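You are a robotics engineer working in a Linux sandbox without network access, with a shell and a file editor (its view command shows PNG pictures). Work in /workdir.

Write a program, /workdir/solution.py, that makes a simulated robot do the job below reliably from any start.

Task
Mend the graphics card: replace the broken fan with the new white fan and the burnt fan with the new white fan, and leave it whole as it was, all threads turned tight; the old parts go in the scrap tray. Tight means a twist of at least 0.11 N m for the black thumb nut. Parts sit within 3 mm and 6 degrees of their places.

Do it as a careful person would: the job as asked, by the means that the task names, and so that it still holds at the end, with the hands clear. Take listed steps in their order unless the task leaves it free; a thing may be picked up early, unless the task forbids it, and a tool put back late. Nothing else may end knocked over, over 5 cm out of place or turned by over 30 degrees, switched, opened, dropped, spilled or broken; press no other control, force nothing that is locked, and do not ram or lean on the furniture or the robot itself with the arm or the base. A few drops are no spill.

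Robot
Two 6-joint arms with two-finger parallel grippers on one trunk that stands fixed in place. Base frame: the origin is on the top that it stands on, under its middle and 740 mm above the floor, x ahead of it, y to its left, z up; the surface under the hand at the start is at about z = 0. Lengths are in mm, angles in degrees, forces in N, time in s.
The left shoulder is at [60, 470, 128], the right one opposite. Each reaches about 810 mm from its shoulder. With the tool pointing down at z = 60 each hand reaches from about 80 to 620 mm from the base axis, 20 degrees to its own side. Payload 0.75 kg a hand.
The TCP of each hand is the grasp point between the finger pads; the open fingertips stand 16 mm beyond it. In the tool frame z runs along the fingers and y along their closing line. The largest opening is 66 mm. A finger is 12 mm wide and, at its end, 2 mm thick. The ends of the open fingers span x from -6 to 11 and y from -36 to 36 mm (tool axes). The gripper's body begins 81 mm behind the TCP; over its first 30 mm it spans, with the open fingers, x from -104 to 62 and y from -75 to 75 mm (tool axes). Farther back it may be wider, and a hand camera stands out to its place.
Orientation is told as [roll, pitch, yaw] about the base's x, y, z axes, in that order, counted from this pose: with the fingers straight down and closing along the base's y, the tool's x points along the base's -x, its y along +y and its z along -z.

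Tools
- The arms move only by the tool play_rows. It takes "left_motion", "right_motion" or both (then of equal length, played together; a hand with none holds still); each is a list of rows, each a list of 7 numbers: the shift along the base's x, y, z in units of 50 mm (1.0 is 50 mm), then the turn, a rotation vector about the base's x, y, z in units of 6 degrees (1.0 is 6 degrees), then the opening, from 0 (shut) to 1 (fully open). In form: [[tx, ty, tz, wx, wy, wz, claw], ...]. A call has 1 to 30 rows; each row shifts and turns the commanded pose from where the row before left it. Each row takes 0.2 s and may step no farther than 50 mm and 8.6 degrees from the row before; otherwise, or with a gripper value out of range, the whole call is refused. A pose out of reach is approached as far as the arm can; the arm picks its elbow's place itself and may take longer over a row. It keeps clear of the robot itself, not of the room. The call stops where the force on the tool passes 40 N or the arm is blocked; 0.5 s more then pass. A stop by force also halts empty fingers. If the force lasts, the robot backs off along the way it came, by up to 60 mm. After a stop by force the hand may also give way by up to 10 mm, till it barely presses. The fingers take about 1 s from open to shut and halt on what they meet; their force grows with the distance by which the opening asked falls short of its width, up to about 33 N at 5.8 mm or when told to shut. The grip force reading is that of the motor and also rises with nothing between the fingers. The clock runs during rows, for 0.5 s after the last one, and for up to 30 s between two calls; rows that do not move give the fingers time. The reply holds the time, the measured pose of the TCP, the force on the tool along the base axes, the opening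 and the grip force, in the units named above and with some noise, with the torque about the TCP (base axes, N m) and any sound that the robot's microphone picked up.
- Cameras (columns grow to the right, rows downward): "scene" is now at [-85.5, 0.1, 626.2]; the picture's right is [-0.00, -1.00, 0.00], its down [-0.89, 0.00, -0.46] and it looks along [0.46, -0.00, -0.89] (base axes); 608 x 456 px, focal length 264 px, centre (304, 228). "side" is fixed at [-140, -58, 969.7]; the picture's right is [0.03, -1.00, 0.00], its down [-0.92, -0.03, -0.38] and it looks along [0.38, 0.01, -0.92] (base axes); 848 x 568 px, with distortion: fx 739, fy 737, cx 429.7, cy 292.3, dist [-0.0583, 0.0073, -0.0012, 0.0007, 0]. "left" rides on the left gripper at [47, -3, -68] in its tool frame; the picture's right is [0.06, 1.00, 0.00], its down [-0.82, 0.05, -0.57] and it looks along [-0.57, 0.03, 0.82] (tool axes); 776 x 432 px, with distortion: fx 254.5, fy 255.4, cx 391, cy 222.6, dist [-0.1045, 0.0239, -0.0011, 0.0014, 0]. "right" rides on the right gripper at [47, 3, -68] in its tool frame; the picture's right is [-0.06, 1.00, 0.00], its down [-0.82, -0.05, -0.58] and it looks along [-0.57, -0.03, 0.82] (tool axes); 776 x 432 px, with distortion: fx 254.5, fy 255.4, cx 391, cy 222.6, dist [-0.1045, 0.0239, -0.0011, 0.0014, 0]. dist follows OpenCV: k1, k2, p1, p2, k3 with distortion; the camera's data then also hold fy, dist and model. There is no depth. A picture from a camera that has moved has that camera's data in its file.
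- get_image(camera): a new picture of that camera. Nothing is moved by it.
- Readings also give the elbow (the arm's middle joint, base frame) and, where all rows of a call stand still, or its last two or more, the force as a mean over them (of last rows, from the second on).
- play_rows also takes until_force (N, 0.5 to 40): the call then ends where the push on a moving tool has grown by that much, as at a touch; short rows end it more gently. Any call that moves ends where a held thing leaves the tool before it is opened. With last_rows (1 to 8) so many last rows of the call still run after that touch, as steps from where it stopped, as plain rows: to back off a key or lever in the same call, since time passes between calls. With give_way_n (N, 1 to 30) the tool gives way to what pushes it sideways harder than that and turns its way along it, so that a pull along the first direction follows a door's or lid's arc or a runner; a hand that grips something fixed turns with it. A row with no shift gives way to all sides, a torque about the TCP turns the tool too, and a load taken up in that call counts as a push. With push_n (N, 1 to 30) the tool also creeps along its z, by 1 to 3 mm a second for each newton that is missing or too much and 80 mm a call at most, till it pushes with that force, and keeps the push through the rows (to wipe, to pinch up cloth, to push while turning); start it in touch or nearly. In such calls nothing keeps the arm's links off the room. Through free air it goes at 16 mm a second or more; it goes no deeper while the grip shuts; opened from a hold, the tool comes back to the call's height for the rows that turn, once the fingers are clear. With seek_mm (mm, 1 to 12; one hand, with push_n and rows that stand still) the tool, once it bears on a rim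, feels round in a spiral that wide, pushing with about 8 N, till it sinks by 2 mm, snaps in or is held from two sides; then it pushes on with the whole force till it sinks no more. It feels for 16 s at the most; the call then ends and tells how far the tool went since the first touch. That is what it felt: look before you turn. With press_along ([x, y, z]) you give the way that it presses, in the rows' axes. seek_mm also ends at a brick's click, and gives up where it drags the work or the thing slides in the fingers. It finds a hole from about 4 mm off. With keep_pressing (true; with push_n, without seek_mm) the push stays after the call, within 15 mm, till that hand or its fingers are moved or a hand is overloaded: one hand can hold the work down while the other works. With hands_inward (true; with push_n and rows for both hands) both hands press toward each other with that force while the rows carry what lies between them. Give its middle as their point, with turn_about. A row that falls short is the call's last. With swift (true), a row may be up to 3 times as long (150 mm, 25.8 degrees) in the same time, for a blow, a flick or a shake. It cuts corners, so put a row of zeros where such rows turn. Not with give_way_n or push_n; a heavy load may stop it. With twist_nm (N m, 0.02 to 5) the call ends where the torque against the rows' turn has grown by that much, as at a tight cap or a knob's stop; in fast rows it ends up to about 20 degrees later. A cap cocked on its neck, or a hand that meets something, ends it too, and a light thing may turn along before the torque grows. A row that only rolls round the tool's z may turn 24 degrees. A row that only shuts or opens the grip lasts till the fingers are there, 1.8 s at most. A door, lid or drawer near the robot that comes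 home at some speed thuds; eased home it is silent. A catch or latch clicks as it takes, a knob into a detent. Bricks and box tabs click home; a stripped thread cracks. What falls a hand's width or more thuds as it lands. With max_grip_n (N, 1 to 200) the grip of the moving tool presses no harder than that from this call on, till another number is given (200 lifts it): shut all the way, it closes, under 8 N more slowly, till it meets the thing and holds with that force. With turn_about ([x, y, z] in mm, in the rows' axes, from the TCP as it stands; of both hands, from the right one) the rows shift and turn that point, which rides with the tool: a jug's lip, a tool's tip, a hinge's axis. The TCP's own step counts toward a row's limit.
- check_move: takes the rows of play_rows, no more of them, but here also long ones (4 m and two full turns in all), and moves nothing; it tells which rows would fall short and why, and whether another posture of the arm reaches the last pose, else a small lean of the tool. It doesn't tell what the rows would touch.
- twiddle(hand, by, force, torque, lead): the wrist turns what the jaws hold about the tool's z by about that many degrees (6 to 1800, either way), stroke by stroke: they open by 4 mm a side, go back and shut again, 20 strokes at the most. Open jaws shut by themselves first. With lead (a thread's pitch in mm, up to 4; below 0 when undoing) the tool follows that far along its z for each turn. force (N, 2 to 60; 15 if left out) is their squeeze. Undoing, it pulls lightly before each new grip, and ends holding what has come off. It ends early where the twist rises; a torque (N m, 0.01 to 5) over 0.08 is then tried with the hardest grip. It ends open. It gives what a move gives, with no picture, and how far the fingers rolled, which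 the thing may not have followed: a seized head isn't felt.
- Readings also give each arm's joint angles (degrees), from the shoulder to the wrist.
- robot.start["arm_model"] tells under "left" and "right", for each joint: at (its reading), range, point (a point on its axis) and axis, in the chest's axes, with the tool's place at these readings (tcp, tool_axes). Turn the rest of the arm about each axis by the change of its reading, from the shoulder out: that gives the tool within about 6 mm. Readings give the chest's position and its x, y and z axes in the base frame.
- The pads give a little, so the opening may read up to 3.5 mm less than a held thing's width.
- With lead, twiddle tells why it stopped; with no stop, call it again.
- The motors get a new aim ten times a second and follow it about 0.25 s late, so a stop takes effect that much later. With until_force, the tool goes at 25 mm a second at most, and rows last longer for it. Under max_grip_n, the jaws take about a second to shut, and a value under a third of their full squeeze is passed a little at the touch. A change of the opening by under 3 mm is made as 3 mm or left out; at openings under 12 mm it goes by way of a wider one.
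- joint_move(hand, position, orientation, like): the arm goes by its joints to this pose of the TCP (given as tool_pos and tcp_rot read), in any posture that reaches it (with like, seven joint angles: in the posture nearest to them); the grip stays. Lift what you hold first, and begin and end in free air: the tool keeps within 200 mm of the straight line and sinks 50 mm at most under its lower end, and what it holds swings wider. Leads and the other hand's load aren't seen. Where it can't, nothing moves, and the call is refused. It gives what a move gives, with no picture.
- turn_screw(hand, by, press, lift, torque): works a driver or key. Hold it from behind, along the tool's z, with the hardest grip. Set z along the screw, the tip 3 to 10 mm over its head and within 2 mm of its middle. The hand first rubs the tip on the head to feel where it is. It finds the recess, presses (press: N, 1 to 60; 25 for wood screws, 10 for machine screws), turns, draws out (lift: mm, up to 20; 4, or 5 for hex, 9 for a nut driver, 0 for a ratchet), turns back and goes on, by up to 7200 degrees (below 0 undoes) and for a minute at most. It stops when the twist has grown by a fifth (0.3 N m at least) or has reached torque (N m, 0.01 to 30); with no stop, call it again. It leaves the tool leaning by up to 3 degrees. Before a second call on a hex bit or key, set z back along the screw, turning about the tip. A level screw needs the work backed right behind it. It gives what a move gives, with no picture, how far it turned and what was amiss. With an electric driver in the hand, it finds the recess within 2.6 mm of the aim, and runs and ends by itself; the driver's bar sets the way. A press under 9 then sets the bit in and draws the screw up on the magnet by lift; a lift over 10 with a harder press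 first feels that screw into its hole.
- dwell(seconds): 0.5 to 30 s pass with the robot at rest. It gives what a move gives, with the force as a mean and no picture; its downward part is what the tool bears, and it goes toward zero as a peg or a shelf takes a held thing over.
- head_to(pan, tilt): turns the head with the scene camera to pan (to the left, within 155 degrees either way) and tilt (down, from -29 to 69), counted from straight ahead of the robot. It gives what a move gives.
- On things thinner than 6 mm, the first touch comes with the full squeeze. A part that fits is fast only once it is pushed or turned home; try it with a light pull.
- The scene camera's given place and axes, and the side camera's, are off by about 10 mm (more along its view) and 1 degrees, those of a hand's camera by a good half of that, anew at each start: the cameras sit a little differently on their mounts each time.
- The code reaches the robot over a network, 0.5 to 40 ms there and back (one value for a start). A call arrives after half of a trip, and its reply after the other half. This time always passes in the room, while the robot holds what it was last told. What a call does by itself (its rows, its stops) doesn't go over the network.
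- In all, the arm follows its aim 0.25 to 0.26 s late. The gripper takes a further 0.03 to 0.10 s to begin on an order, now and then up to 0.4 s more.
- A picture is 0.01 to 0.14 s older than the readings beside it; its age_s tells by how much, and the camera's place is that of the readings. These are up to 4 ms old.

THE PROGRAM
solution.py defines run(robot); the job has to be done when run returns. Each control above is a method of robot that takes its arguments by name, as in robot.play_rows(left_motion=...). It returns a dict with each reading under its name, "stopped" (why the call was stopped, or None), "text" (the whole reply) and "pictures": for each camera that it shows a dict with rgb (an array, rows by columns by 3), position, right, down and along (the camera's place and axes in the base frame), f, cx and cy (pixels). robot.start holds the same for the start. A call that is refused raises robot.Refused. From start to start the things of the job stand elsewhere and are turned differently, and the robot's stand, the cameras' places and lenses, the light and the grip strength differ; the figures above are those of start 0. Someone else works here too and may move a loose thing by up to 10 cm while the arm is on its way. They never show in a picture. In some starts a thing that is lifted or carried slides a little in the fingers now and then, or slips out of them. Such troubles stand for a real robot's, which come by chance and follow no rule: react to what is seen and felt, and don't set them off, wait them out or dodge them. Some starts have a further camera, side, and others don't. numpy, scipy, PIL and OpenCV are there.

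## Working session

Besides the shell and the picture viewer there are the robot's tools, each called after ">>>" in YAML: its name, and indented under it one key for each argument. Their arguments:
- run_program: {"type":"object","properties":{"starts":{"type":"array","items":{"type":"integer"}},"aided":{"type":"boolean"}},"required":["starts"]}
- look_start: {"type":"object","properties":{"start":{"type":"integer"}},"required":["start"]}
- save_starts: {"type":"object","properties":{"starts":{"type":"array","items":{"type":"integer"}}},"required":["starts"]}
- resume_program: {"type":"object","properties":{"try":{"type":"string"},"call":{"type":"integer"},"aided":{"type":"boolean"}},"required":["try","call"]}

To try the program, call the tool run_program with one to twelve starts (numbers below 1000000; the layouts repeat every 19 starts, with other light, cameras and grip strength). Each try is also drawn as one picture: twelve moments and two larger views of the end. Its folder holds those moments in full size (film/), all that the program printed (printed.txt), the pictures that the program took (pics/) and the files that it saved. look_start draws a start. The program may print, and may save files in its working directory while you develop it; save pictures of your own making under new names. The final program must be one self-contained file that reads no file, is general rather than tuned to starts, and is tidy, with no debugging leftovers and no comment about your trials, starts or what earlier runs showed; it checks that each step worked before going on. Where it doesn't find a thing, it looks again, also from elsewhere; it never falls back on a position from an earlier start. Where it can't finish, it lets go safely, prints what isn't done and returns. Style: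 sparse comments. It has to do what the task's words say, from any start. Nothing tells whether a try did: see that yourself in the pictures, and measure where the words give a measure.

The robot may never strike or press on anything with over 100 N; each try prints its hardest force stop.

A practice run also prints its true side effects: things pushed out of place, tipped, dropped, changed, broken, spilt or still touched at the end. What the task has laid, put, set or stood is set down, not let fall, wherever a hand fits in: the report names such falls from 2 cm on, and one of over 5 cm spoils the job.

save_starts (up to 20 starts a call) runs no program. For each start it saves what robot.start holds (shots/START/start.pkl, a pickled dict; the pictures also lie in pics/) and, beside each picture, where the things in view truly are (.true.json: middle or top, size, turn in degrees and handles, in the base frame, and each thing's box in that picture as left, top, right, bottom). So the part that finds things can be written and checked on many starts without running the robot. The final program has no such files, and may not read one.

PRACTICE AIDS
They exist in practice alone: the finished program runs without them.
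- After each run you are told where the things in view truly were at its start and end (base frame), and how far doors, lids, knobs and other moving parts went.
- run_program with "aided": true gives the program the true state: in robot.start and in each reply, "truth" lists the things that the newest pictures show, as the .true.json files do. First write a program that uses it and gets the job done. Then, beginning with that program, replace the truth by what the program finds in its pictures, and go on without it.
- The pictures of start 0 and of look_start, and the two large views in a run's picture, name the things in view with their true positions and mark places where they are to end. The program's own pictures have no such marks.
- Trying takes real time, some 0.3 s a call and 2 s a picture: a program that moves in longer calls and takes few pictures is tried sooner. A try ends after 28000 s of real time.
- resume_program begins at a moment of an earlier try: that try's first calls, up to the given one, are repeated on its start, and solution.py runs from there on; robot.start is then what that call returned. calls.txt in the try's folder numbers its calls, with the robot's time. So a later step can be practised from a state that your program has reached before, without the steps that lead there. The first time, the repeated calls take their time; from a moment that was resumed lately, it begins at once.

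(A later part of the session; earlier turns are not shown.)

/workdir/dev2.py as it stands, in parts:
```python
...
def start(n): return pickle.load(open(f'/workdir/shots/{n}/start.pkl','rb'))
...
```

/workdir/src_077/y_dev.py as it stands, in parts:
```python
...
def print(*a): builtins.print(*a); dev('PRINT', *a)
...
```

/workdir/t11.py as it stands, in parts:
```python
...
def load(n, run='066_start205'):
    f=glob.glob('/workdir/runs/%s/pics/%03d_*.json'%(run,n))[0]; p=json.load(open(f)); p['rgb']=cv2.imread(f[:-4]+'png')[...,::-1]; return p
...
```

```bash
cd /workdir && head -120 runs/081_start86/dev.txt | cut -c1-220; cat src/y_dev.py
```

```text
STEP wake t 0.0
   call 0
   mount left [-0.7  -3.98 -1.19  0.43  0.81 -0.26] 1.0
STEP wake t 3.0
   call 4
   FELL SHORT [ -0.04   8.69 -23.23  -0.04   7.65   0.11]
   FELL SHORT [-57.64  19.16 -89.62  -0.21  70.25 -57.13]
   mount right [ 0.61 -3.14  0.43  0.31  0.26 -0.18] 1.0
STEP survey t 8.3
   call 10
   candidates graphics card [(0.76, [184.0, 132.0]), (0.32, [728.0, -292.0]), (0.27, [268.0, -144.0]), (0.21, [456.0, 92.0]), (0.16, [444.0, -40.0])]
   candidates scrap tray [(0.89, [260.0, -148.0]), (0.47, [200.0, 108.0]), (0.47, [216.0, 180.0]), (0.17, [468.0, 28.0]), (0.17, [472.0, 28.0])]
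STEP study_card t 8.3
   call 12
   FELL SHORT [ 12.84  11.86 -24.    -0.46 -12.42 -58.22]
   look #3 right graphics card [(0.74, [10.0, -8.0, 0.0, 0.0])] [(49, 0.8, 0.4)] off [-0.1 -0.4 -0.2 -0.1  0.1 -0.3] T [ 170.2  132.4   -0.  -103.3    0. ]
   FELL SHORT [ 12.56  10.69 -23.63  -0.52  -9.69 -49.98]
   look #4 right graphics card [(0.79, [2.0, 4.0, 0.0, 0.0])] [(85, 0.81, 0.2)] off [ 0.1 -1.2 -0.4 -3.4  1.7 -0.5] T [ 181.7  119.7   -0.  -104.8    0. ]
   FELL SHORT [ 10.19  10.1  -25.51   2.44  -6.8  -46.18]
   look #5 right graphics card [(0.82, [0.0, 0.0, 0.0, 0.0])] [(100, 0.78, 0.2)] off [ 0.1 -1.1 -0.4 -3.6  1.4 -0.7] T [ 183.   120.9   -0.  -104.6    0. ]
   FELL SHORT [  8.3    4.5  -23.81   2.03 -12.4  -41.96]
   candidates graphics card [(0.81, [185.0, 119.0])]
   FELL SHORT [  6.75   6.74 -23.11   1.46  -2.48 -34.03]
   look #7 right graphics card [(0.85, [0.0, -2.0, 0.0, 0.0])] [(131, 0.98, 0.1)] off [-0.  -0.7 -0.1 -3.   0.9 -1.4] T [ 182.2  118.3    0.  -103.7    0. ]
   FELL SHORT [  5.72   4.71 -21.91   0.76  -0.42 -27.62]
   look #8 right graphics card [(0.84, [0.0, 0.0, 0.0, 0.0])] [(112, 0.99, 0.2)] off [-0.  -0.5  0.  -2.8  0.7 -2. ] T [ 181.6  118.2    0.  -103.     0. ]
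   FELL SHORT [  4.92   3.79 -22.44   0.77   0.93 -23.3 ]
   look #9 right graphics card [(0.84, [0.0, 0.0, 0.0, 0.0])] [(129, 1.0, 0.2)] off [-0.  -0.4  0.  -2.7  0.6 -1.7] T [ 181.4  118.6    0.  -103.2    0. ]
   FELL SHORT [-67.01  10.22 -90.34   0.73  81.64 -17.79]
   candidates graphics card [(0.73, [184.0, 132.0])]
   FELL SHORT [  5.     0.41 -22.28   0.69  -3.74 -22.42]
   look #11 right graphics card [(0.82, [14.0, -0.0, 0.0, 0.0])] [(108, 0.98, 0.2)] off [-0.1 -0.4  0.  -2.5  0.6 -1.8] T [ 180.1  119.2   -0.  -103.2    0. ]
   FELL SHORT [  5.18  -2.1  -21.43   0.56   0.35 -23.13]
   look #12 right graphics card [(0.8, [2.0, 0.0, 0.0, 0.0])] [(91, 0.98, 0.2)] off [-0.2 -0.4  0.1 -2.3  0.5 -1.9] T [ 179.9  119.2   -0.  -102.9    0. ]
   FELL SHORT [  5.31  -3.27 -20.97   0.22   0.01 -23.23]
   look #13 right graphics card [(0.8, [0.0, 2.0, 0.0, 0.0])] [(90, 1.0, 0.1)] off [-0.2 -0.4  0.  -2.2  0.5 -2. ] T [ 179.8  119.2   -0.  -102.9    0. ]
   FELL SHORT [  5.93  -2.53 -23.03  -0.07   0.01 -23.63]
   look #14 right graphics card [(0.8, [4.0, 6.0, 0.0, -2.0])] [(89, 1.0, 0.2)] off [-0.3 -0.4  0.1 -2.   0.5 -2. ] T [ 179.9  119.1    0.  -102.9    0. ]
   FELL SHORT [  5.56  -3.82 -20.66  -0.46   0.18 -23.2 ]
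   look #15 right graphics card [(0.8, [0.0, 2.0, 0.0, 0.0])] [(89, 1.0, 0.1)] off [-0.4 -0.3  0.  -1.9  0.5 -2. ] T [ 180.   119.1    0.  -102.8    0. ]
   FELL SHORT [  5.65  -4.03 -20.27  -0.7    0.06 -23.17]
   look #16 right graphics card [(0.8, [0.0, 2.0, 0.0, 0.0])] [(89, 1.0, 0.1)] off [-0.4 -0.3 -0.  -1.7  0.5 -2.1] T [ 179.9  119.1    0.  -102.8    0. ]
   FELL SHORT [  5.76  -2.77 -20.67  -0.83  -8.96 -23.91]
   look #17 right graphics card [(0.78, [30.0, 2.0, 0.0, 0.0])] [(90, 1.0, 0.1)] off [-0.4 -0.3 -0.  -1.7  0.5 -2.1] T [ 179.9  119.     0.  -102.7    0. ]
   FELL SHORT [  5.76  -4.24 -19.94  -1.01  -0.02 -23.13]
   look #18 right graphics card [(0.8, [0.0, 2.0, 0.0, 0.0])] [(90, 1.0, 0.1)] off [-0.4 -0.3 -0.  -1.6  0.5 -2.2] T [ 179.6  119.1    0.  -102.7    0. ]
   FELL SHORT [  5.81  -3.78 -20.89  -1.13   0.39 -23.06]
   look #19 right graphics card [(0.8, [0.0, 2.0, -0.0, 0.0])] [(89, 0.99, 0.1)] off [-0.4 -0.3 -0.  -1.5  0.5 -2.2] T [ 179.5  119.1    0.  -102.6    0. ]
PRINT study_card: the graphics card is not to be seen
   FELL SHORT [ -0.07   6.4  -22.79   0.16   6.16   0.3 ]
STEP study_card t 47.5
   call 66
   FELL SHORT [  5.24  -3.15 -21.89  -2.8   -3.11 -25.99]
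   look #20 right graphics card [(0.8, [12.0, -10.0, 0.0, -2.0])] [(88, 0.98, 0.1)] off [ 0.  -0.1 -0.  -0.   0.1  0.3] T [ 171.1  123.7   -0.  -104.1    0. ]
   FELL SHORT [  6.32  -3.49 -21.79  -2.83   0.05 -23.04]
   look #21 right graphics card [(0.8, [0.0, 2.0, 0.0, 0.0])] [(88, 0.99, 0.1)] off [ 0.  -0.1  0.  -0.2  0.2  0.3] T [ 171.3  123.7   -0.  -104.2    0. ]
   FELL SHORT [  6.28  -2.91 -22.92  -2.72   0.47 -22.95]
   look #22 right graphics card [(0.8, [0.0, 2.0, 0.0, 0.0])] [(90, 0.99, 0.1)] off [ 0.1 -0.2  0.  -0.2  0.2  0.3] T [ 171.4  123.6   -0.  -104.2    0. ]
   FELL SHORT [  5.29  -6.79 -22.35  -2.93  -8.11 -41.58]
   candidates graphics card [(0.8, [170.0, 123.0])]
   FELL SHORT [  6.53  -3.38 -22.02  -3.14   0.26 -23.04]
   look #24 right graphics card [(0.8, [-2.0, 2.0, 0.0, 0.0])] [(89, 0.99, 0.1)] off [ 0.1 -0.1  0.  -0.3  0.2  0.3] T [ 171.4  123.7    0.  -104.3    0. ]
   FELL SHORT [  6.38  -3.01 -22.71  -3.     0.4  -22.87]
   look #25 right graphics card [(0.8, [0.0, 2.0, 0.0, 0.0])] [(90, 0.99, 0.1)] off [ 0.1 -0.1  0.  -0.4  0.2  0.3] T [ 171.5  123.6    0.  -104.3    0. ]
   FELL SHORT [  6.41  -3.36 -21.99  -3.11   0.1  -22.89]
   look #26 right graphics card [(0.8, [0.0, 2.0, 0.0, 0.0])] [(94, 0.98, 0.1)] off [ 0.1 -0.1  0.  -0.4  0.2  0.4] T [ 171.5  123.6    0.  -104.3    0. ]
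   FELL SHORT [ -66.59    5.88  -90.3   176.97   57.56 -199.41]
   candidates graphics card [(0.74, [185.0, 136.0])]
   FELL SHORT [  5.46  -1.98 -23.8   -3.3   -3.69 -24.23]
   look #28 right graphics card [(0.8, [16.0, -8.0, 0.0, 0.0])] [(95, 0.99, 0.1)] off [ 0.1 -0.2  0.  -0.4  0.2  0.4] T [ 171.7  123.6   -0.  -104.4    0. ]
   FELL SHORT [  6.43  -2.51 -23.7   -3.16   0.79 -22.82]
   look #29 right graphics card [(0.79, [0.0, 2.0, 0.0, 0.0])] [(95, 0.99, 0.1)] off [ 0.1 -0.2  0.  -0.5  0.2  0.4] T [ 171.7  123.7    0.  -104.4    0. ]
   FELL SHORT [  6.44  -3.12 -22.45  -3.18   0.27 -22.75]
   look #30 right graphics card [(0.8, [0.0, 2.0, 0.0, 0.0])] [(96, 0.99, 0.1)] off [ 0.1 -0.2  0.1 -0.5  0.2  0.4] T [ 171.7  123.7    0.  -104.4    0. ]
   FELL SHORT [  6.39  -3.24 -22.01  -3.21  -0.93 -25.17]
   look #31 right graphics card [(0.8, [4.0, 0.0, 0.0, -2.0])] [(97, 0.99, 0.1)] off [ 0.1 -0.2  0.  -0.5  0.2  0.4] T [ 171.8  123.7   -0.  -104.4    0. ]
   FELL SHORT [  6.5   -3.12 -22.47  -3.35   0.28 -22.65]
   look #32 right graphics card [(0.8, [0.0, 2.0, 0.0, 0.0])] [(96, 0.99, 0.1)] off [ 0.1 -0.2  0.1 -0.6  0.2  0.4] T [ 172.   123.7   -0.  -104.4    0. ]
   FELL SHORT [  6.49  -3.09 -22.52  -3.3    0.32 -22.58]
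   look #33 right graphics card [(0.8, [0.0, 2.0, 0.0, 0.0])] [(96, 0.99, 0.1)] off [ 0.1 -0.2  0.1 -0.6  0.2  0.4] T [ 172.   123.7   -0.  -104.4    0. ]
   FELL SHORT [  5.26  -2.02 -22.7   -3.41  -7.78 -26.26]
   look #34 right graphics card [(0.8, [28.0, -12.0, 0.0, -2.0])] [(96, 0.99, 0.1)] off [ 0.1 -0.2  0.  -0.6  0.2  0.4] T [ 172.1  123.8   -0.  -104.5    0. ]
   FELL SHORT [  6.52  -3.7  -21.24  -3.39  -0.16 -22.48]
   look #35 right graphics card [(0.79, [0.0, 2.0, -0.0, 0.0])] [(98, 0.99, 0.1)] off [ 0.1 -0.2  0.1 -0.7  0.2  0.4] T [ 172.3  123.8   -0.  -104.5    0. ]
   FELL SHORT [  6.52  -3.3  -22.08  -3.38   0.19 -22.38]
   look #36 right graphics card [(0.79, [0.0, 2.0, -0.0, 0.0])] [(98, 0.99, 0.1)] off [ 0.1 -0.2  0.1 -0.7  0.2  0.4] T [ 172.3  123.7   -0.  -104.5    0. ]
PRINT study_card: the graphics card is not to be seen
   FELL SHORT [ -0.16   6.37 -22.99   0.32   6.41   0.84]
STEP study_card t 83.6
   call 120
   FELL SHORT [  5.7   -2.78 -22.8   -4.14  -2.57 -25.28]
   look #37 right graphics card [(0.8, [12.0, -10.0, 0.0, -2.0])] [(94, 0.95, 0.1)] off [ 0.  -0.1  0.  -0.1  0.1  0.1] T [ 170.9  124.1   -0.  -104.     0. ]
   FELL SHORT [  6.82  -3.61 -21.62  -4.17   0.18 -22.19]
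   look #38 right graphics card [(0.8, [0.0, 2.0, 0.0, 0.0])] [(97, 0.96, 0.1)] off [ 0.  -0.2  0.1 -0.1  0.1  0.1] T [ 171.1  123.9   -0.  -104.     0. ]
   FELL SHORT [  6.83  -3.7  -21.44  -4.24   0.04 -22.2 ]
   look #39 right graphics card [(0.79, [-0.0, 2.0, 0.0, 0.0])] [(99, 0.97, 0.1)] off [ 0.1 -0.2  0.1 -0.3  0.1  0.1] T [ 171.2  123.8   -0.  -104.     0. ]
   FELL SHORT [  5.74  -6.01 -24.09  -4.15  -7.25 -55.52]
   candidates graphics card [(0.78, [158.0, 68.0])]
   FELL SHORT [  7.09  -5.   -21.    -4.14  16.42 -21.76]
   look #41 right graphics card [(0.77, [2.0, 0.0, 0.0, 0.0])] [(86, 0.97, 0.1)] off [ 0.1 -0.2  0.1 -0.4  0.2  0.1] T [ 157.3   67.1   -0.  -104.     0. ]
   FELL SHORT [  7.19  -4.51 -22.05  -4.13  16.87 -21.54]
   look #42 right graphics card [(0.78, [-0.0, 2.0, -0.0, 0.0])] [(86, 0.97, 0.1)] off [ 0.1 -0.2  0.1 -0.6  0.2  0.1] T [ 157.5   67.    -0.  -104.1    0. ]
   FELL SHORT [  7.18  -4.63 -21.79  -4.09  16.75 -21.53]
   look #43 right graphics card [(0.77, [-0.0, 2.0, -0.0, 0.0])] [(88, 0.99, 0.1)] off [ 0.1 -0.2  0.1 -0.7  0.3  0.1] T [ 157.6   66.9   -0.  -104.1    0. ]
   FELL SHORT [ -66.19    5.17  -88.88  176.02   57.15 -197.32]
   candidates graphics card [(0.75, [183.0, 128.0])]
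   FELL SHORT [  5.83  -2.59 -23.17  -4.13  -1.53 -22.83]
   look #45 right graphics card [(0.8, [8.0, -8.0, 0.0, 0.0])] [(105, 0.98, 0.1)] off [ 0.2 -0.3  0.1 -0.8  0.3  0.1] T [ 171.9  123.1   -0.  -104.1    0. ]
   FELL SHORT [  6.85  -2.44 -23.93  -4.21   0.96 -21.8 ]
   look #46 right graphics card [(0.8, [0.0, 2.0, 0.0, 0.0])] [(102, 0.97, 0.1)] off [ 0.2 -0.3  0.1 -0.9  0.3  0.1] T [ 172.1  123.2   -0.  -104.1    0. ]
   FELL SHORT [  6.83  -3.32 -22.1   -4.15   0.23 -21.69]
   look #47 right graphics card [(0.8, [0.0, 2.0, -0.0, 0.0])] [(106, 0.99, 0.1)] off [ 0.2 -0.3  0.1 -0.9  0.3  0.1] T [ 172.1  123.1   -0.  -104.2    0. ]
   FELL SHORT [  7.12  -2.38 -23.63  -4.34  -1.31 -23.58]
   look #48 right graphics card [(0.8, [6.0, 4.0, 0.0, -2.0])] [(105, 0.97, 0.1)] off [ 0.2 -0.3  0.1 -1.   0.3  0.1] T [ 172.3  123.    -0.  -104.2    0. ]
   FELL SHORT [  6.91  -2.55 -23.72  -4.39   0.94 -21.64]
   look #49 right graphics card [(0.8, [0.0, 2.0, -0.0, 0.0])] [(107, 0.98, 0.1)] off [ 0.2 -0.3  0.1 -1.1  0.3  0.1] T [ 172.5  123.1   -0.  -104.2    0. ]
   FELL SHORT [  6.88  -3.37 -21.97  -4.3    0.19 -21.58]
   look #50 right graphics card [(0.81, [0.0, 2.0, 0.0, 0.0])] [(105, 0.97, 0.1)] off [ 0.2 -0.4  0.1 -1.2  0.3  0.1] T [ 172.6  123.1   -0.  -104.2    0. ]
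   FELL SHORT [  5.26  -2.4  -21.98  -4.46  -7.91 -25.33]
   look #51 right graphics card [(0.8, [28.0, -16.0, 0.0, -2.0])] [(105, 0.97, 0.1)] off [ 0.2 -0.4  0.1 -1.3  0.3  0.1] T [ 172.6  123.1   -0.  -104.1    0. ]


import pickle, traceback, time
np.set_printoptions(precision=2, suppress=True, linewidth=200)
LOG, STATES, COUNT, LAST = [], [], [0], {}
VERBOSE = False
import builtins
OUT = open('dev.txt', 'w')
def dev(*a): builtins.print(*a, file=OUT, flush=True)
def print(*a): builtins.print(*a); dev('PRINT', *a)
def truth_of(r):
    t = r.get('truth'); t = t['things'] if isinstance(t, dict) else t
    return t or []
def dev_reply(arm, r):
    extra = [l for l in r['text'].split('\n') if not l.startswith(('left', 'right', 'chest', 'head', 'time_s', 'stops so far'))]
    if extra: dev('   TEXT', r['time_s'], ' | '.join(extra)[:300])
    f = np.linalg.norm(r[arm.hand + '_ft_force'])
    if f > 22: dev('   FORCE', r['time_s'], r[arm.hand + '_ft_force'])
    LAST['truth'] = truth_of(r)
def dev_picture(arm, picture):
    e = dict(call=COUNT[0], pic=dict(picture), truth=LAST.get('truth'))
    if arm: e.update(h=arm.hand, q=arm.q.copy(), w=arm.width, M=arm.mount, at=arm.at(), held=arm.held and arm.held.name, hold=arm.hold, off=arm.offsets.copy())
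    LOG.append(e)
FITS = []
def dev_look(arm, thing, found, fits):
    info = sorted(FITS, key=lambda f: -f[0] * f[1])[:2]; FITS.clear()
    head = ('   look #%d %s %s' % (len(LOG) - 1, arm.hand, thing.name + (' OVER%s' % thing.overturned if thing.overturned else '')), [(round(float(s), 2), diff(inv(thing.T) @ T)[[0, 1, 2, 5]].round(0).tolist()) for s, T in found[:2]], info)
    if not fits: return dev('   NOT SEEN', *head)
    _, T, off, _ = max(fits, key=lambda r: r[0])
    LOG[-1].update(thing=thing.name, T=T, at=arm.chain.fk(arm.q + off))
    dev(*head, 'off', off.round(1), 'T', np.r_[T[:3, 3], heading(T), slant(T)].round(1))
class Counting:
    def __init__(s, robot): s._r = robot; s.start = robot.start; s.Refused = robot.Refused
    def __getattr__(s, k):
        f = getattr(s._r, k)
        def g(**kw):
            r = f(**kw); COUNT[0] += 1; return r
        return g
class P_(pickle.Pickler):
    def persistent_id(s, o):
        if isinstance(o, Counting): return 'robot'
        if isinstance(o, View): return 'view'
        if isinstance(o, type) and o.__name__ in ('Job', 'Arm', 'Chain', 'Card', 'Shroud', 'Fan', 'Nut', 'Tray'): return o.__name__
def dev_state(job, name, args):
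    import io
    for a in job.arms: a.r = {k: v for k, v in a.r.items() if k != 'pictures'}
    b = io.BytesIO(); P_(b).dump((job, name, args)); STATES.append((COUNT[0], name, b.getvalue())); dev('   call', COUNT[0])
def dev_load(robot, run_name, call):
    import io, glob
    class U(pickle.Unpickler):
        def persistent_load(s, k): return robot if k == 'robot' else None if k == 'view' else globals()[k]
    d = glob.glob('/workdir/runs/%s*' % run_name)[0]
    blob = [b for c, n, b in pickle.load(open(d + '/states.pkl', 'rb')) if c == call][-1]
    COUNT[0] = call
    job, name, args = U(io.BytesIO(blob)).load(); job.dev_start = int(d.split('start')[-1])
    return dev_upgrade(job), name, args
_run = run
def run(robot):
    robot = Counting(robot)
    try:
        if 'main' in globals(): main(robot)
        else: _run(robot)
    except Exception: print(traceback.format_exc())
    finally:
        for e in LOG: e['pic']['rgb'] = cv2.imencode('.png', np.asarray(e['pic']['rgb']))[1]
        pickle.dump(LOG, open('log.pkl', 'wb')); pickle.dump(STATES, open('states.pkl', 'wb'))
SKIP = []
def dev_skip(job, steps):
    if not SKIP: return steps
    name, args = SKIP
    return steps[[(s[1].__name__, s[2:]) for s in steps].index((name, tuple(args))):]
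def dev_resume(robot, run_name, call):
    job, name, args = dev_load(robot, run_name, call)
    SKIP[:] = name, args
    return job
def dev_here(robot):
    import glob, io
    class U(pickle.Unpickler):
        def persistent_load(s, k): return robot if k == 'robot' else None if k == 'view' else globals()[k]
    for f in sorted(glob.glob('/workdir/runs/*/states.pkl'), reverse=True):
        for c, n, b in reversed(pickle.load(open(f, 'rb'))):
            try: job, name, args = U(io.BytesIO(b)).load()
            except Exception: break
            if all(abs(np.array(a.joints) - robot.start[a.hand + '_joint angles']).max() < 2 for a in job.arms) and abs(max(a.r['time_s'] for a in job.arms) - robot.start['time_s']) < 4:
                COUNT[0] = c; dev('STATE', f, c, n); SKIP[:] = name, args; job.dev_start = int(f.split('start')[-1].split('/')[0])
                return dev_upgrade(job)
def dev_drop(arm, goal, frac, how=None):
    real = arm.robot
    class R:
        def __getattr__(s, k): return getattr(real, k)
        def play_rows(s, **kw):
            (key, rows), = kw.items()
            moving = [i for i, r in enumerate(rows) if np.hypot(*r[:2]) > .2] or [0]
            k = moving[min(len(moving) - 1, int(frac * len(moving)))]
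            rows = [r[:6] + [r[6] if i < k else 1.] for i, r in enumerate(rows)][:k + 2] + [[0] * 6 + [1.]] * 2
            arm.robot = real
            r = dict(real.play_rows(**{key: rows})); r['stopped'] = 'let go'; r[arm.hand + '_grip_width'] = 0
            return r
    arm.robot = R()
    try: (how or arm.travel)(goal)
    except Trouble as t: dev('   dropped:', t)
    arm.opening = 1.; arm.sync(); arm.grip(1)
def dev_truth(job, name, near):
    r = job.robot.get_image(camera='scene'); c = [t for t in truth_of(r) if t['name'] == name and 'centre' in t]
    if name == 'white fan': c = [t for t in c if not (t['tilt'] < 2 and abs(t['centre'][2] - 54) < 1.5)]
    return min(c, key=lambda t: np.hypot(*(np.array(t['centre'][:2]) - near[:2, 3]))) if c else None
def dev_upgrade(job):
    for a in job.arms:
        if not hasattr(a, 'card_offsets'): a.card_offsets = a.offsets
        if not hasattr(a, 'rest'): a.rest, a.usual = down([300, np.sign(a.shoulder[1]) * 440, 240]), [36., -9, 0, 80, 0, 110, 36] if a.hand == 'right' else [63., 34, 0, 41, 0, 106, 62]
    for f in job.old.values(): f.scrap = True
    if not hasattr(job, 'free_end'): job.free_end = np.sign((job.old['broken'].home - job.old['burnt'].home)[0, 3])
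    if hasattr(job, 'clear'): return job
    for t in [job.card, job.tray, *job.card.parts]: t.overturned, t.failed_grips = False, []
    for a in job.arms: a.busy = a is job.busy
    job.failures = 0; spots = job.spots
    view = View(pickle.load(open('/workdir/shots/%d/start.pkl' % job.dev_start, 'rb'))['pictures']['scene'])
    rgb, seen = view.read(inv(view.T) @ flat(*(job.card_from_head - job.card.T)[:2, 3]), *BENCH, 0)
    blue = blueness(cv2.GaussianBlur(rgb, (0, 0), .7))
    job.clear, job.taken = seen & (blue > .4 * np.percentile(blue, 70)), [(job.card, job.card.T), *spots.items()]
    job.spots = {(p, job.arm_for(p)): T for p, T in spots.items()}
    return job
```

View /workdir/runs/081_start86/film.png

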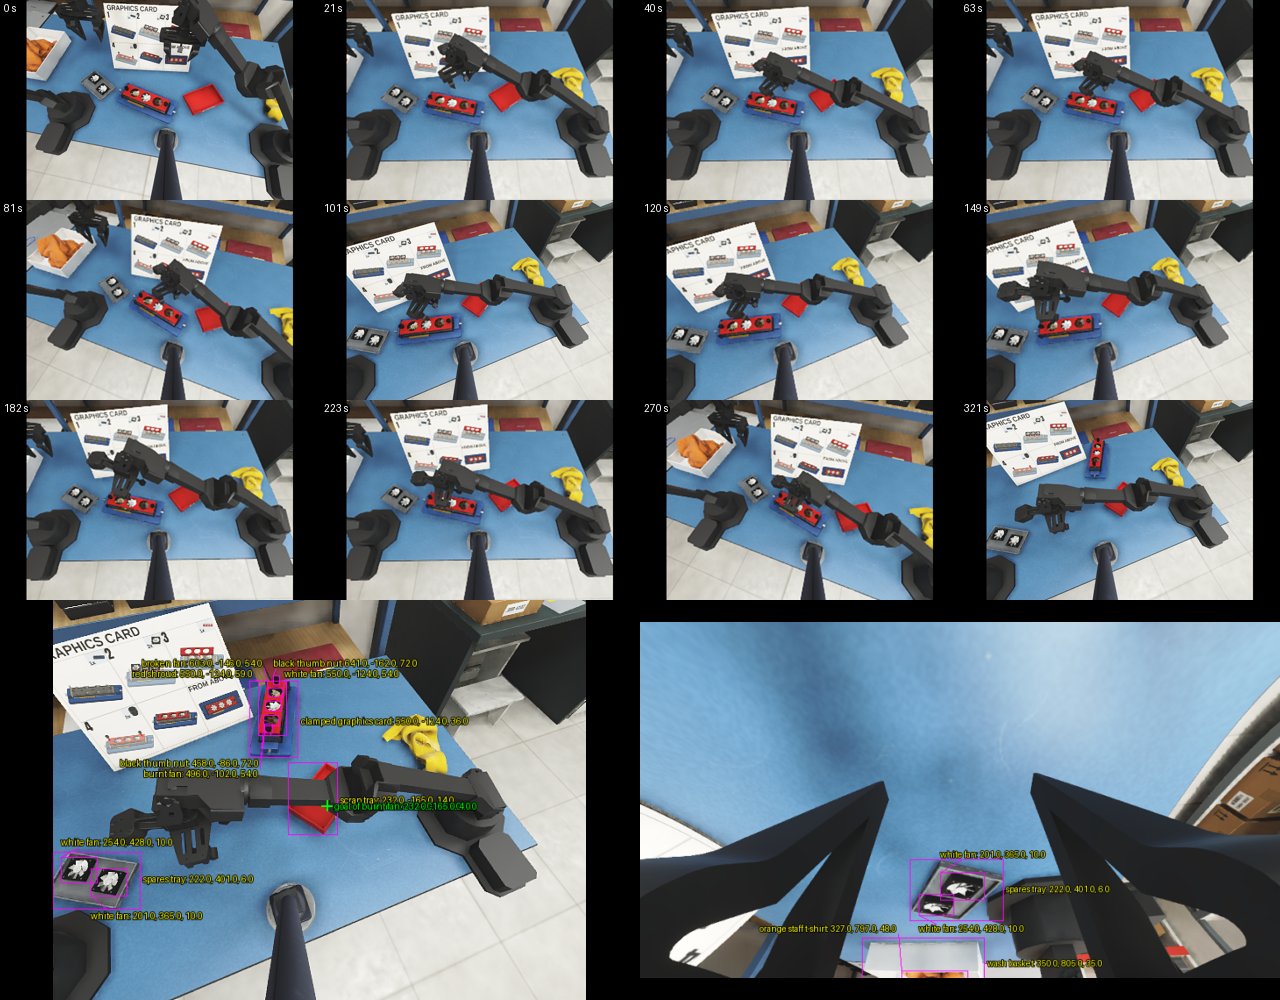

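```bash
cd /workdir && head -30 runs/081_start86/calls.txt | cut -c1-420; grep -c joint_move runs/081_start86/calls.txt; grep -c "FELL SHORT" runs/08*/dev.txt runs/077*/dev.txt
```

```text
1 0.8 s joint_move
2 1.7 s play_rows
3 3.0 s play_rows
4 3.0 s get_image
5 4.1 s joint_move
6 5.3 s play_rows
7 6.5 s joint_move
8 7.2 s play_rows
9 8.3 s joint_move
10 8.3 s get_image
11 9.5 s head_to
12 9.5 s get_image
13 11.0 s play_rows
14 12.1 s joint_move
15 12.1 s get_image
16 13.3 s play_rows
17 14.3 s joint_move
18 14.3 s get_image
19 15.2 s play_rows
20 16.3 s joint_move
21 16.3 s get_image
22 17.3 s play_rows
23 18.4 s joint_move
24 18.4 s get_image
25 19.7 s play_rows
26 20.8 s joint_move
27 20.8 s get_image
28 21.9 s play_rows
29 22.9 s joint_move
30 22.9 s get_image
140
runs/080_start61/dev.txt:0
runs/080_start62/dev.txt:0
runs/080_start63/dev.txt:2
runs/080_start64/dev.txt:1
runs/080_start65/dev.txt:1
runs/080_start66/dev.txt:2
runs/080_start67/dev.txt:0
runs/080_start68/dev.txt:0
runs/080_start69/dev.txt:0
runs/080_start70/dev.txt:0
runs/080_start71/dev.txt:1
runs/080_start72/dev.txt:3
runs/081_start162/dev.txt:1
runs/081_start181/dev.txt:1
runs/081_start73/dev.txt:0
runs/081_start74/dev.txt:2
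runs/081_start75/dev.txt:3
runs/081_start76/dev.txt:1
runs/081_start77/dev.txt:0
runs/081_start78/dev.txt:0
runs/081_start79/dev.txt:0
runs/081_start80/dev.txt:0
runs/081_start81/dev.txt:0
runs/081_start86/dev.txt:138
runs/077_start200/dev.txt:1
runs/077_start203/dev.txt:0
runs/077_start205/dev.txt:2
runs/077_start206/dev.txt:1
runs/077_start209/dev.txt:1
runs/077_start54/dev.txt:2
runs/077_start55/dev.txt:0
runs/077_start56/dev.txt:5
runs/077_start57/dev.txt:1
runs/077_start58/dev.txt:1
runs/077_start59/dev.txt:0
runs/077_start60/dev.txt:0
```

>>> save_starts:
  starts: [86]

```text
shots/86: start.pkl, pics/000_scene.true.json, pics/000_right.true.json, pics/000_left.true.json, pics/000_side.true.json
```

```bash
cd /workdir && cat dev2.py | head -60; python3 - <<'E'
import pickle
s=pickle.load(open('shots/86/start.pkl','rb'))
print(s['text'])
print(s['arm_model']['right'])
s=pickle.load(open('shots/105/start.pkl','rb'))
print(s['arm_model']['right'])
E
grep -n "FELL SHORT" runs/080*/dev.txt runs/081_start7*/dev.txt | cut -c1-150
```

```text
import pickle, json, glob, time
for f in sorted(glob.glob('/workdir/src/[a-x]_*.py')): exec(compile(open(f).read(), f, 'exec'))
np.set_printoptions(precision=2,suppress=True,linewidth=200)
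def start(n): return pickle.load(open(f'/workdir/shots/{n}/start.pkl','rb'))
def true(n): return json.load(open(f'/workdir/shots/{n}/pics/000_side.true.json'))['things']
def draw(v, X, E, scale=2, col=(0,255,0), im=None):
    if im is None: im = cv2.resize(v.rgb[...,::-1].astype(np.uint8), None, fx=scale, fy=scale, interpolation=cv2.INTER_CUBIC)
    for p in (v.project(apply(X, E[:,:3]))+.5)*scale-.5:
        if abs(p).max()<5000: cv2.circle(im, tuple(int(round(x*16)) for x in p), 14, col, -1, cv2.LINE_AA, 4)
    return im

def log(run):
    d = sorted(glob.glob('/workdir/runs/%s*' % run))[-1]
    L = pickle.load(open(d + '/log.pkl', 'rb'))
    for e in L: e['pic']['rgb'] = cv2.imdecode(e['pic']['rgb'], 1)
    return L
def tile(ims, cols, name='a', w=None):
    w = w or 1552 // cols
    ims = [cv2.resize(i, (w, int(ims[0].shape[0] * w / ims[0].shape[1])), interpolation=cv2.INTER_AREA if i.shape[1] > w else cv2.INTER_CUBIC) for i in ims]
    while len(ims) % cols: ims.append(ims[0] * 0)
    cv2.imwrite('/workdir/v/%s.png' % name, np.vstack([np.hstack(ims[i:i + cols]) for i in range(0, len(ims), cols)]))
def gam(im, g=.5): return (255 * (im / 255.) ** g).astype(np.uint8)
def label(im, t):
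    im = im.copy(); cv2.putText(im, str(t), (5, 22), 0, .7, (0, 255, 0), 2); return im
time_s: 0.0
left_tool_pos: [297.3, 344.6, 255.7]
left_tcp_rot: [0.4, 1.0, -0.1]
left_ft_force: [0.7, 0.5, -0.4]
left_moment: [-0.02, -0.05, 0.0]
left_grip_width: 66.0
left_finger_force: 0.0
left_joint angles: [27.8, -16.2, 0.0, 101.9, 0.1, 95.5, 27.6]
left_elbow: [36.1, 482.0, 432.8]
right_tool_pos: [287.3, 4.2, 223.8]
right_tcp_rot: [-0.7, 0.4, 0.5]
right_ft_force: [-0.2, -0.3, -0.3]
right_moment: [0.03, 0.0, 0.03]
right_grip_width: 66.0
right_finger_force: 0.1
right_joint angles: [64.4, 50.4, 0.0, 9.5, 0.1, 120.9, 63.8]
right_elbow: [176.0, -226.9, 273.0]
chest position: [0.1, 0.1, 128.1]
chest axes: [[1.0, 0.0, 0.0], [0.0, 1.0, 0.0], [0.0, 0.0, 1.0]]
head pan, tilt: [10.9, 63.7]
{'at': [64.39, 50.43, 0.0, 9.5, 0.08, 120.93, 63.84], 'range': [[-175.0, 175.0], [-104.0, 70.0], [0.0, 0.0], [2.0, 178.0], [-175.0, 175.0], [-105.0, 126.0], [-175.0, 175.0]], 'point': [[60.0, -470.0, -48.0], [60.0, -470.0, 0.0], [60.0, -470.0, 0.0], [176.3, -227.2, 145.2], [251.2, -71.2, 245.4], [288.6, 6.9, 295.5], [287.8, 5.5, 190.8]], 'axis': [[0.0, 0.0, 1.0], [-0.9018, 0.4322, 0.0], [0.0, 0.0, 0.0], [-0.9018, 0.4322, 0.0], [0.3741, 0.7804, 0.501], [-0.9021, 0.4316, 0.0012], [-0.0076, -0.0131, -0.9999]], 'slides': [False, False, False, False, False, False, False], 'tcp': [287.1, 4.3, 95.8], 'tool_axes': [[-0.9999, -0.0095, 0.0069], [-0.0096, 0.9999, -0.013], [-0.0068, -0.0131, -0.9999]]}
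{'at': [0.02, -3.69, 0.0, 99.36, -0.06, 85.48, 0.02], 'range': [[-175.0, 175.0], [-104.0, 70.0], [0.0, 0.0], [2.0, 178.0], [-175.0, 175.0], [-105.0, 126.0], [-175.0, 175.0]], 'point': [[60.0, -470.0, -48.0], [60.0, -470.0, 0.0], [60.0, -470.0, 0.0], [100.1, -470.0, 303.2], [299.1, -469.9, 283.5], [398.6, -469.9, 273.7], [396.5, -470.0, 168.9]], 'axis': [[0.0, 0.0, 1.0], [-0.0004, 1.0, 0.0], [0.0, 0.0, 0.0], [-0.0004, 1.0, 0.0], [0.9951, 0.0004, -0.0987], [-0.0005, 1.0, -0.0011], [-0.0199, -0.0011, -0.9998]], 'slides': [False, False, False, False, False, False, False], 'tcp': [394.7, -470.1, 73.9], 'tool_axes': [[-0.9998, 0.0006, 0.0192], [0.0005, 1.0, -0.0011], [-0.0192, -0.0011, -0.9998]]}
runs/080_start63/dev.txt:169:   FELL SHORT [-0.04  0.76 -3.49  0.09  0.96 -0.4 ]
runs/080_start63/dev.txt:316:   FELL SHORT [ 0.25 -0.4  -0.3  -0.08 -1.08  0.23]
runs/080_start64/dev.txt:120:   FELL SHORT [ 0.39  0.33 -2.89 -0.01  1.45  0.35]
runs/080_start65/dev.txt:237:   FELL SHORT [ 0.09  0.47 -2.39 -0.18  1.    0.16]
runs/080_start66/dev.txt:128:   FELL SHORT [-0.23 -2.76  1.33  0.02 -1.01 -0.1 ]
runs/080_start66/dev.txt:174:   FELL SHORT [-0.8  -0.35  0.24  1.07 -0.13 -1.36]
runs/080_start71/dev.txt:197:   FELL SHORT [ 0.    0.31 -2.68  0.    1.27 -0.2 ]
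runs/080_start72/dev.txt:113:   FELL SHORT [ 0.12  0.47 -2.92  0.22  1.    0.12]
runs/080_start72/dev.txt:154:   FELL SHORT [ 0.04  0.27 -3.22  0.12  1.72 -0.62]
runs/080_start72/dev.txt:269:   FELL SHORT [-0.24  0.22 -2.68  0.12  1.05 -0.41]
runs/081_start74/dev.txt:154:   FELL SHORT [ 0.07  0.55 -3.1   0.06  1.03 -0.29]
runs/081_start74/dev.txt:170:   FELL SHORT [ 0.57 -0.93  0.02  0.16 -1.03  0.4 ]
runs/081_start75/dev.txt:135:   FELL SHORT [ 0.21 -0.19 -2.39 -0.08  1.08  0.45]
runs/081_start75/dev.txt:178:   FELL SHORT [ 0.09  0.74  0.08  0.02 -1.03 -0.41]
runs/081_start75/dev.txt:197:   FELL SHORT [-0.95 -0.72 -0.13 -0.66  1.17 -0.05]
runs/081_start76/dev.txt:171:   FELL SHORT [-0.09 -2.12  2.42  0.15 -1.9  -0.76]
```

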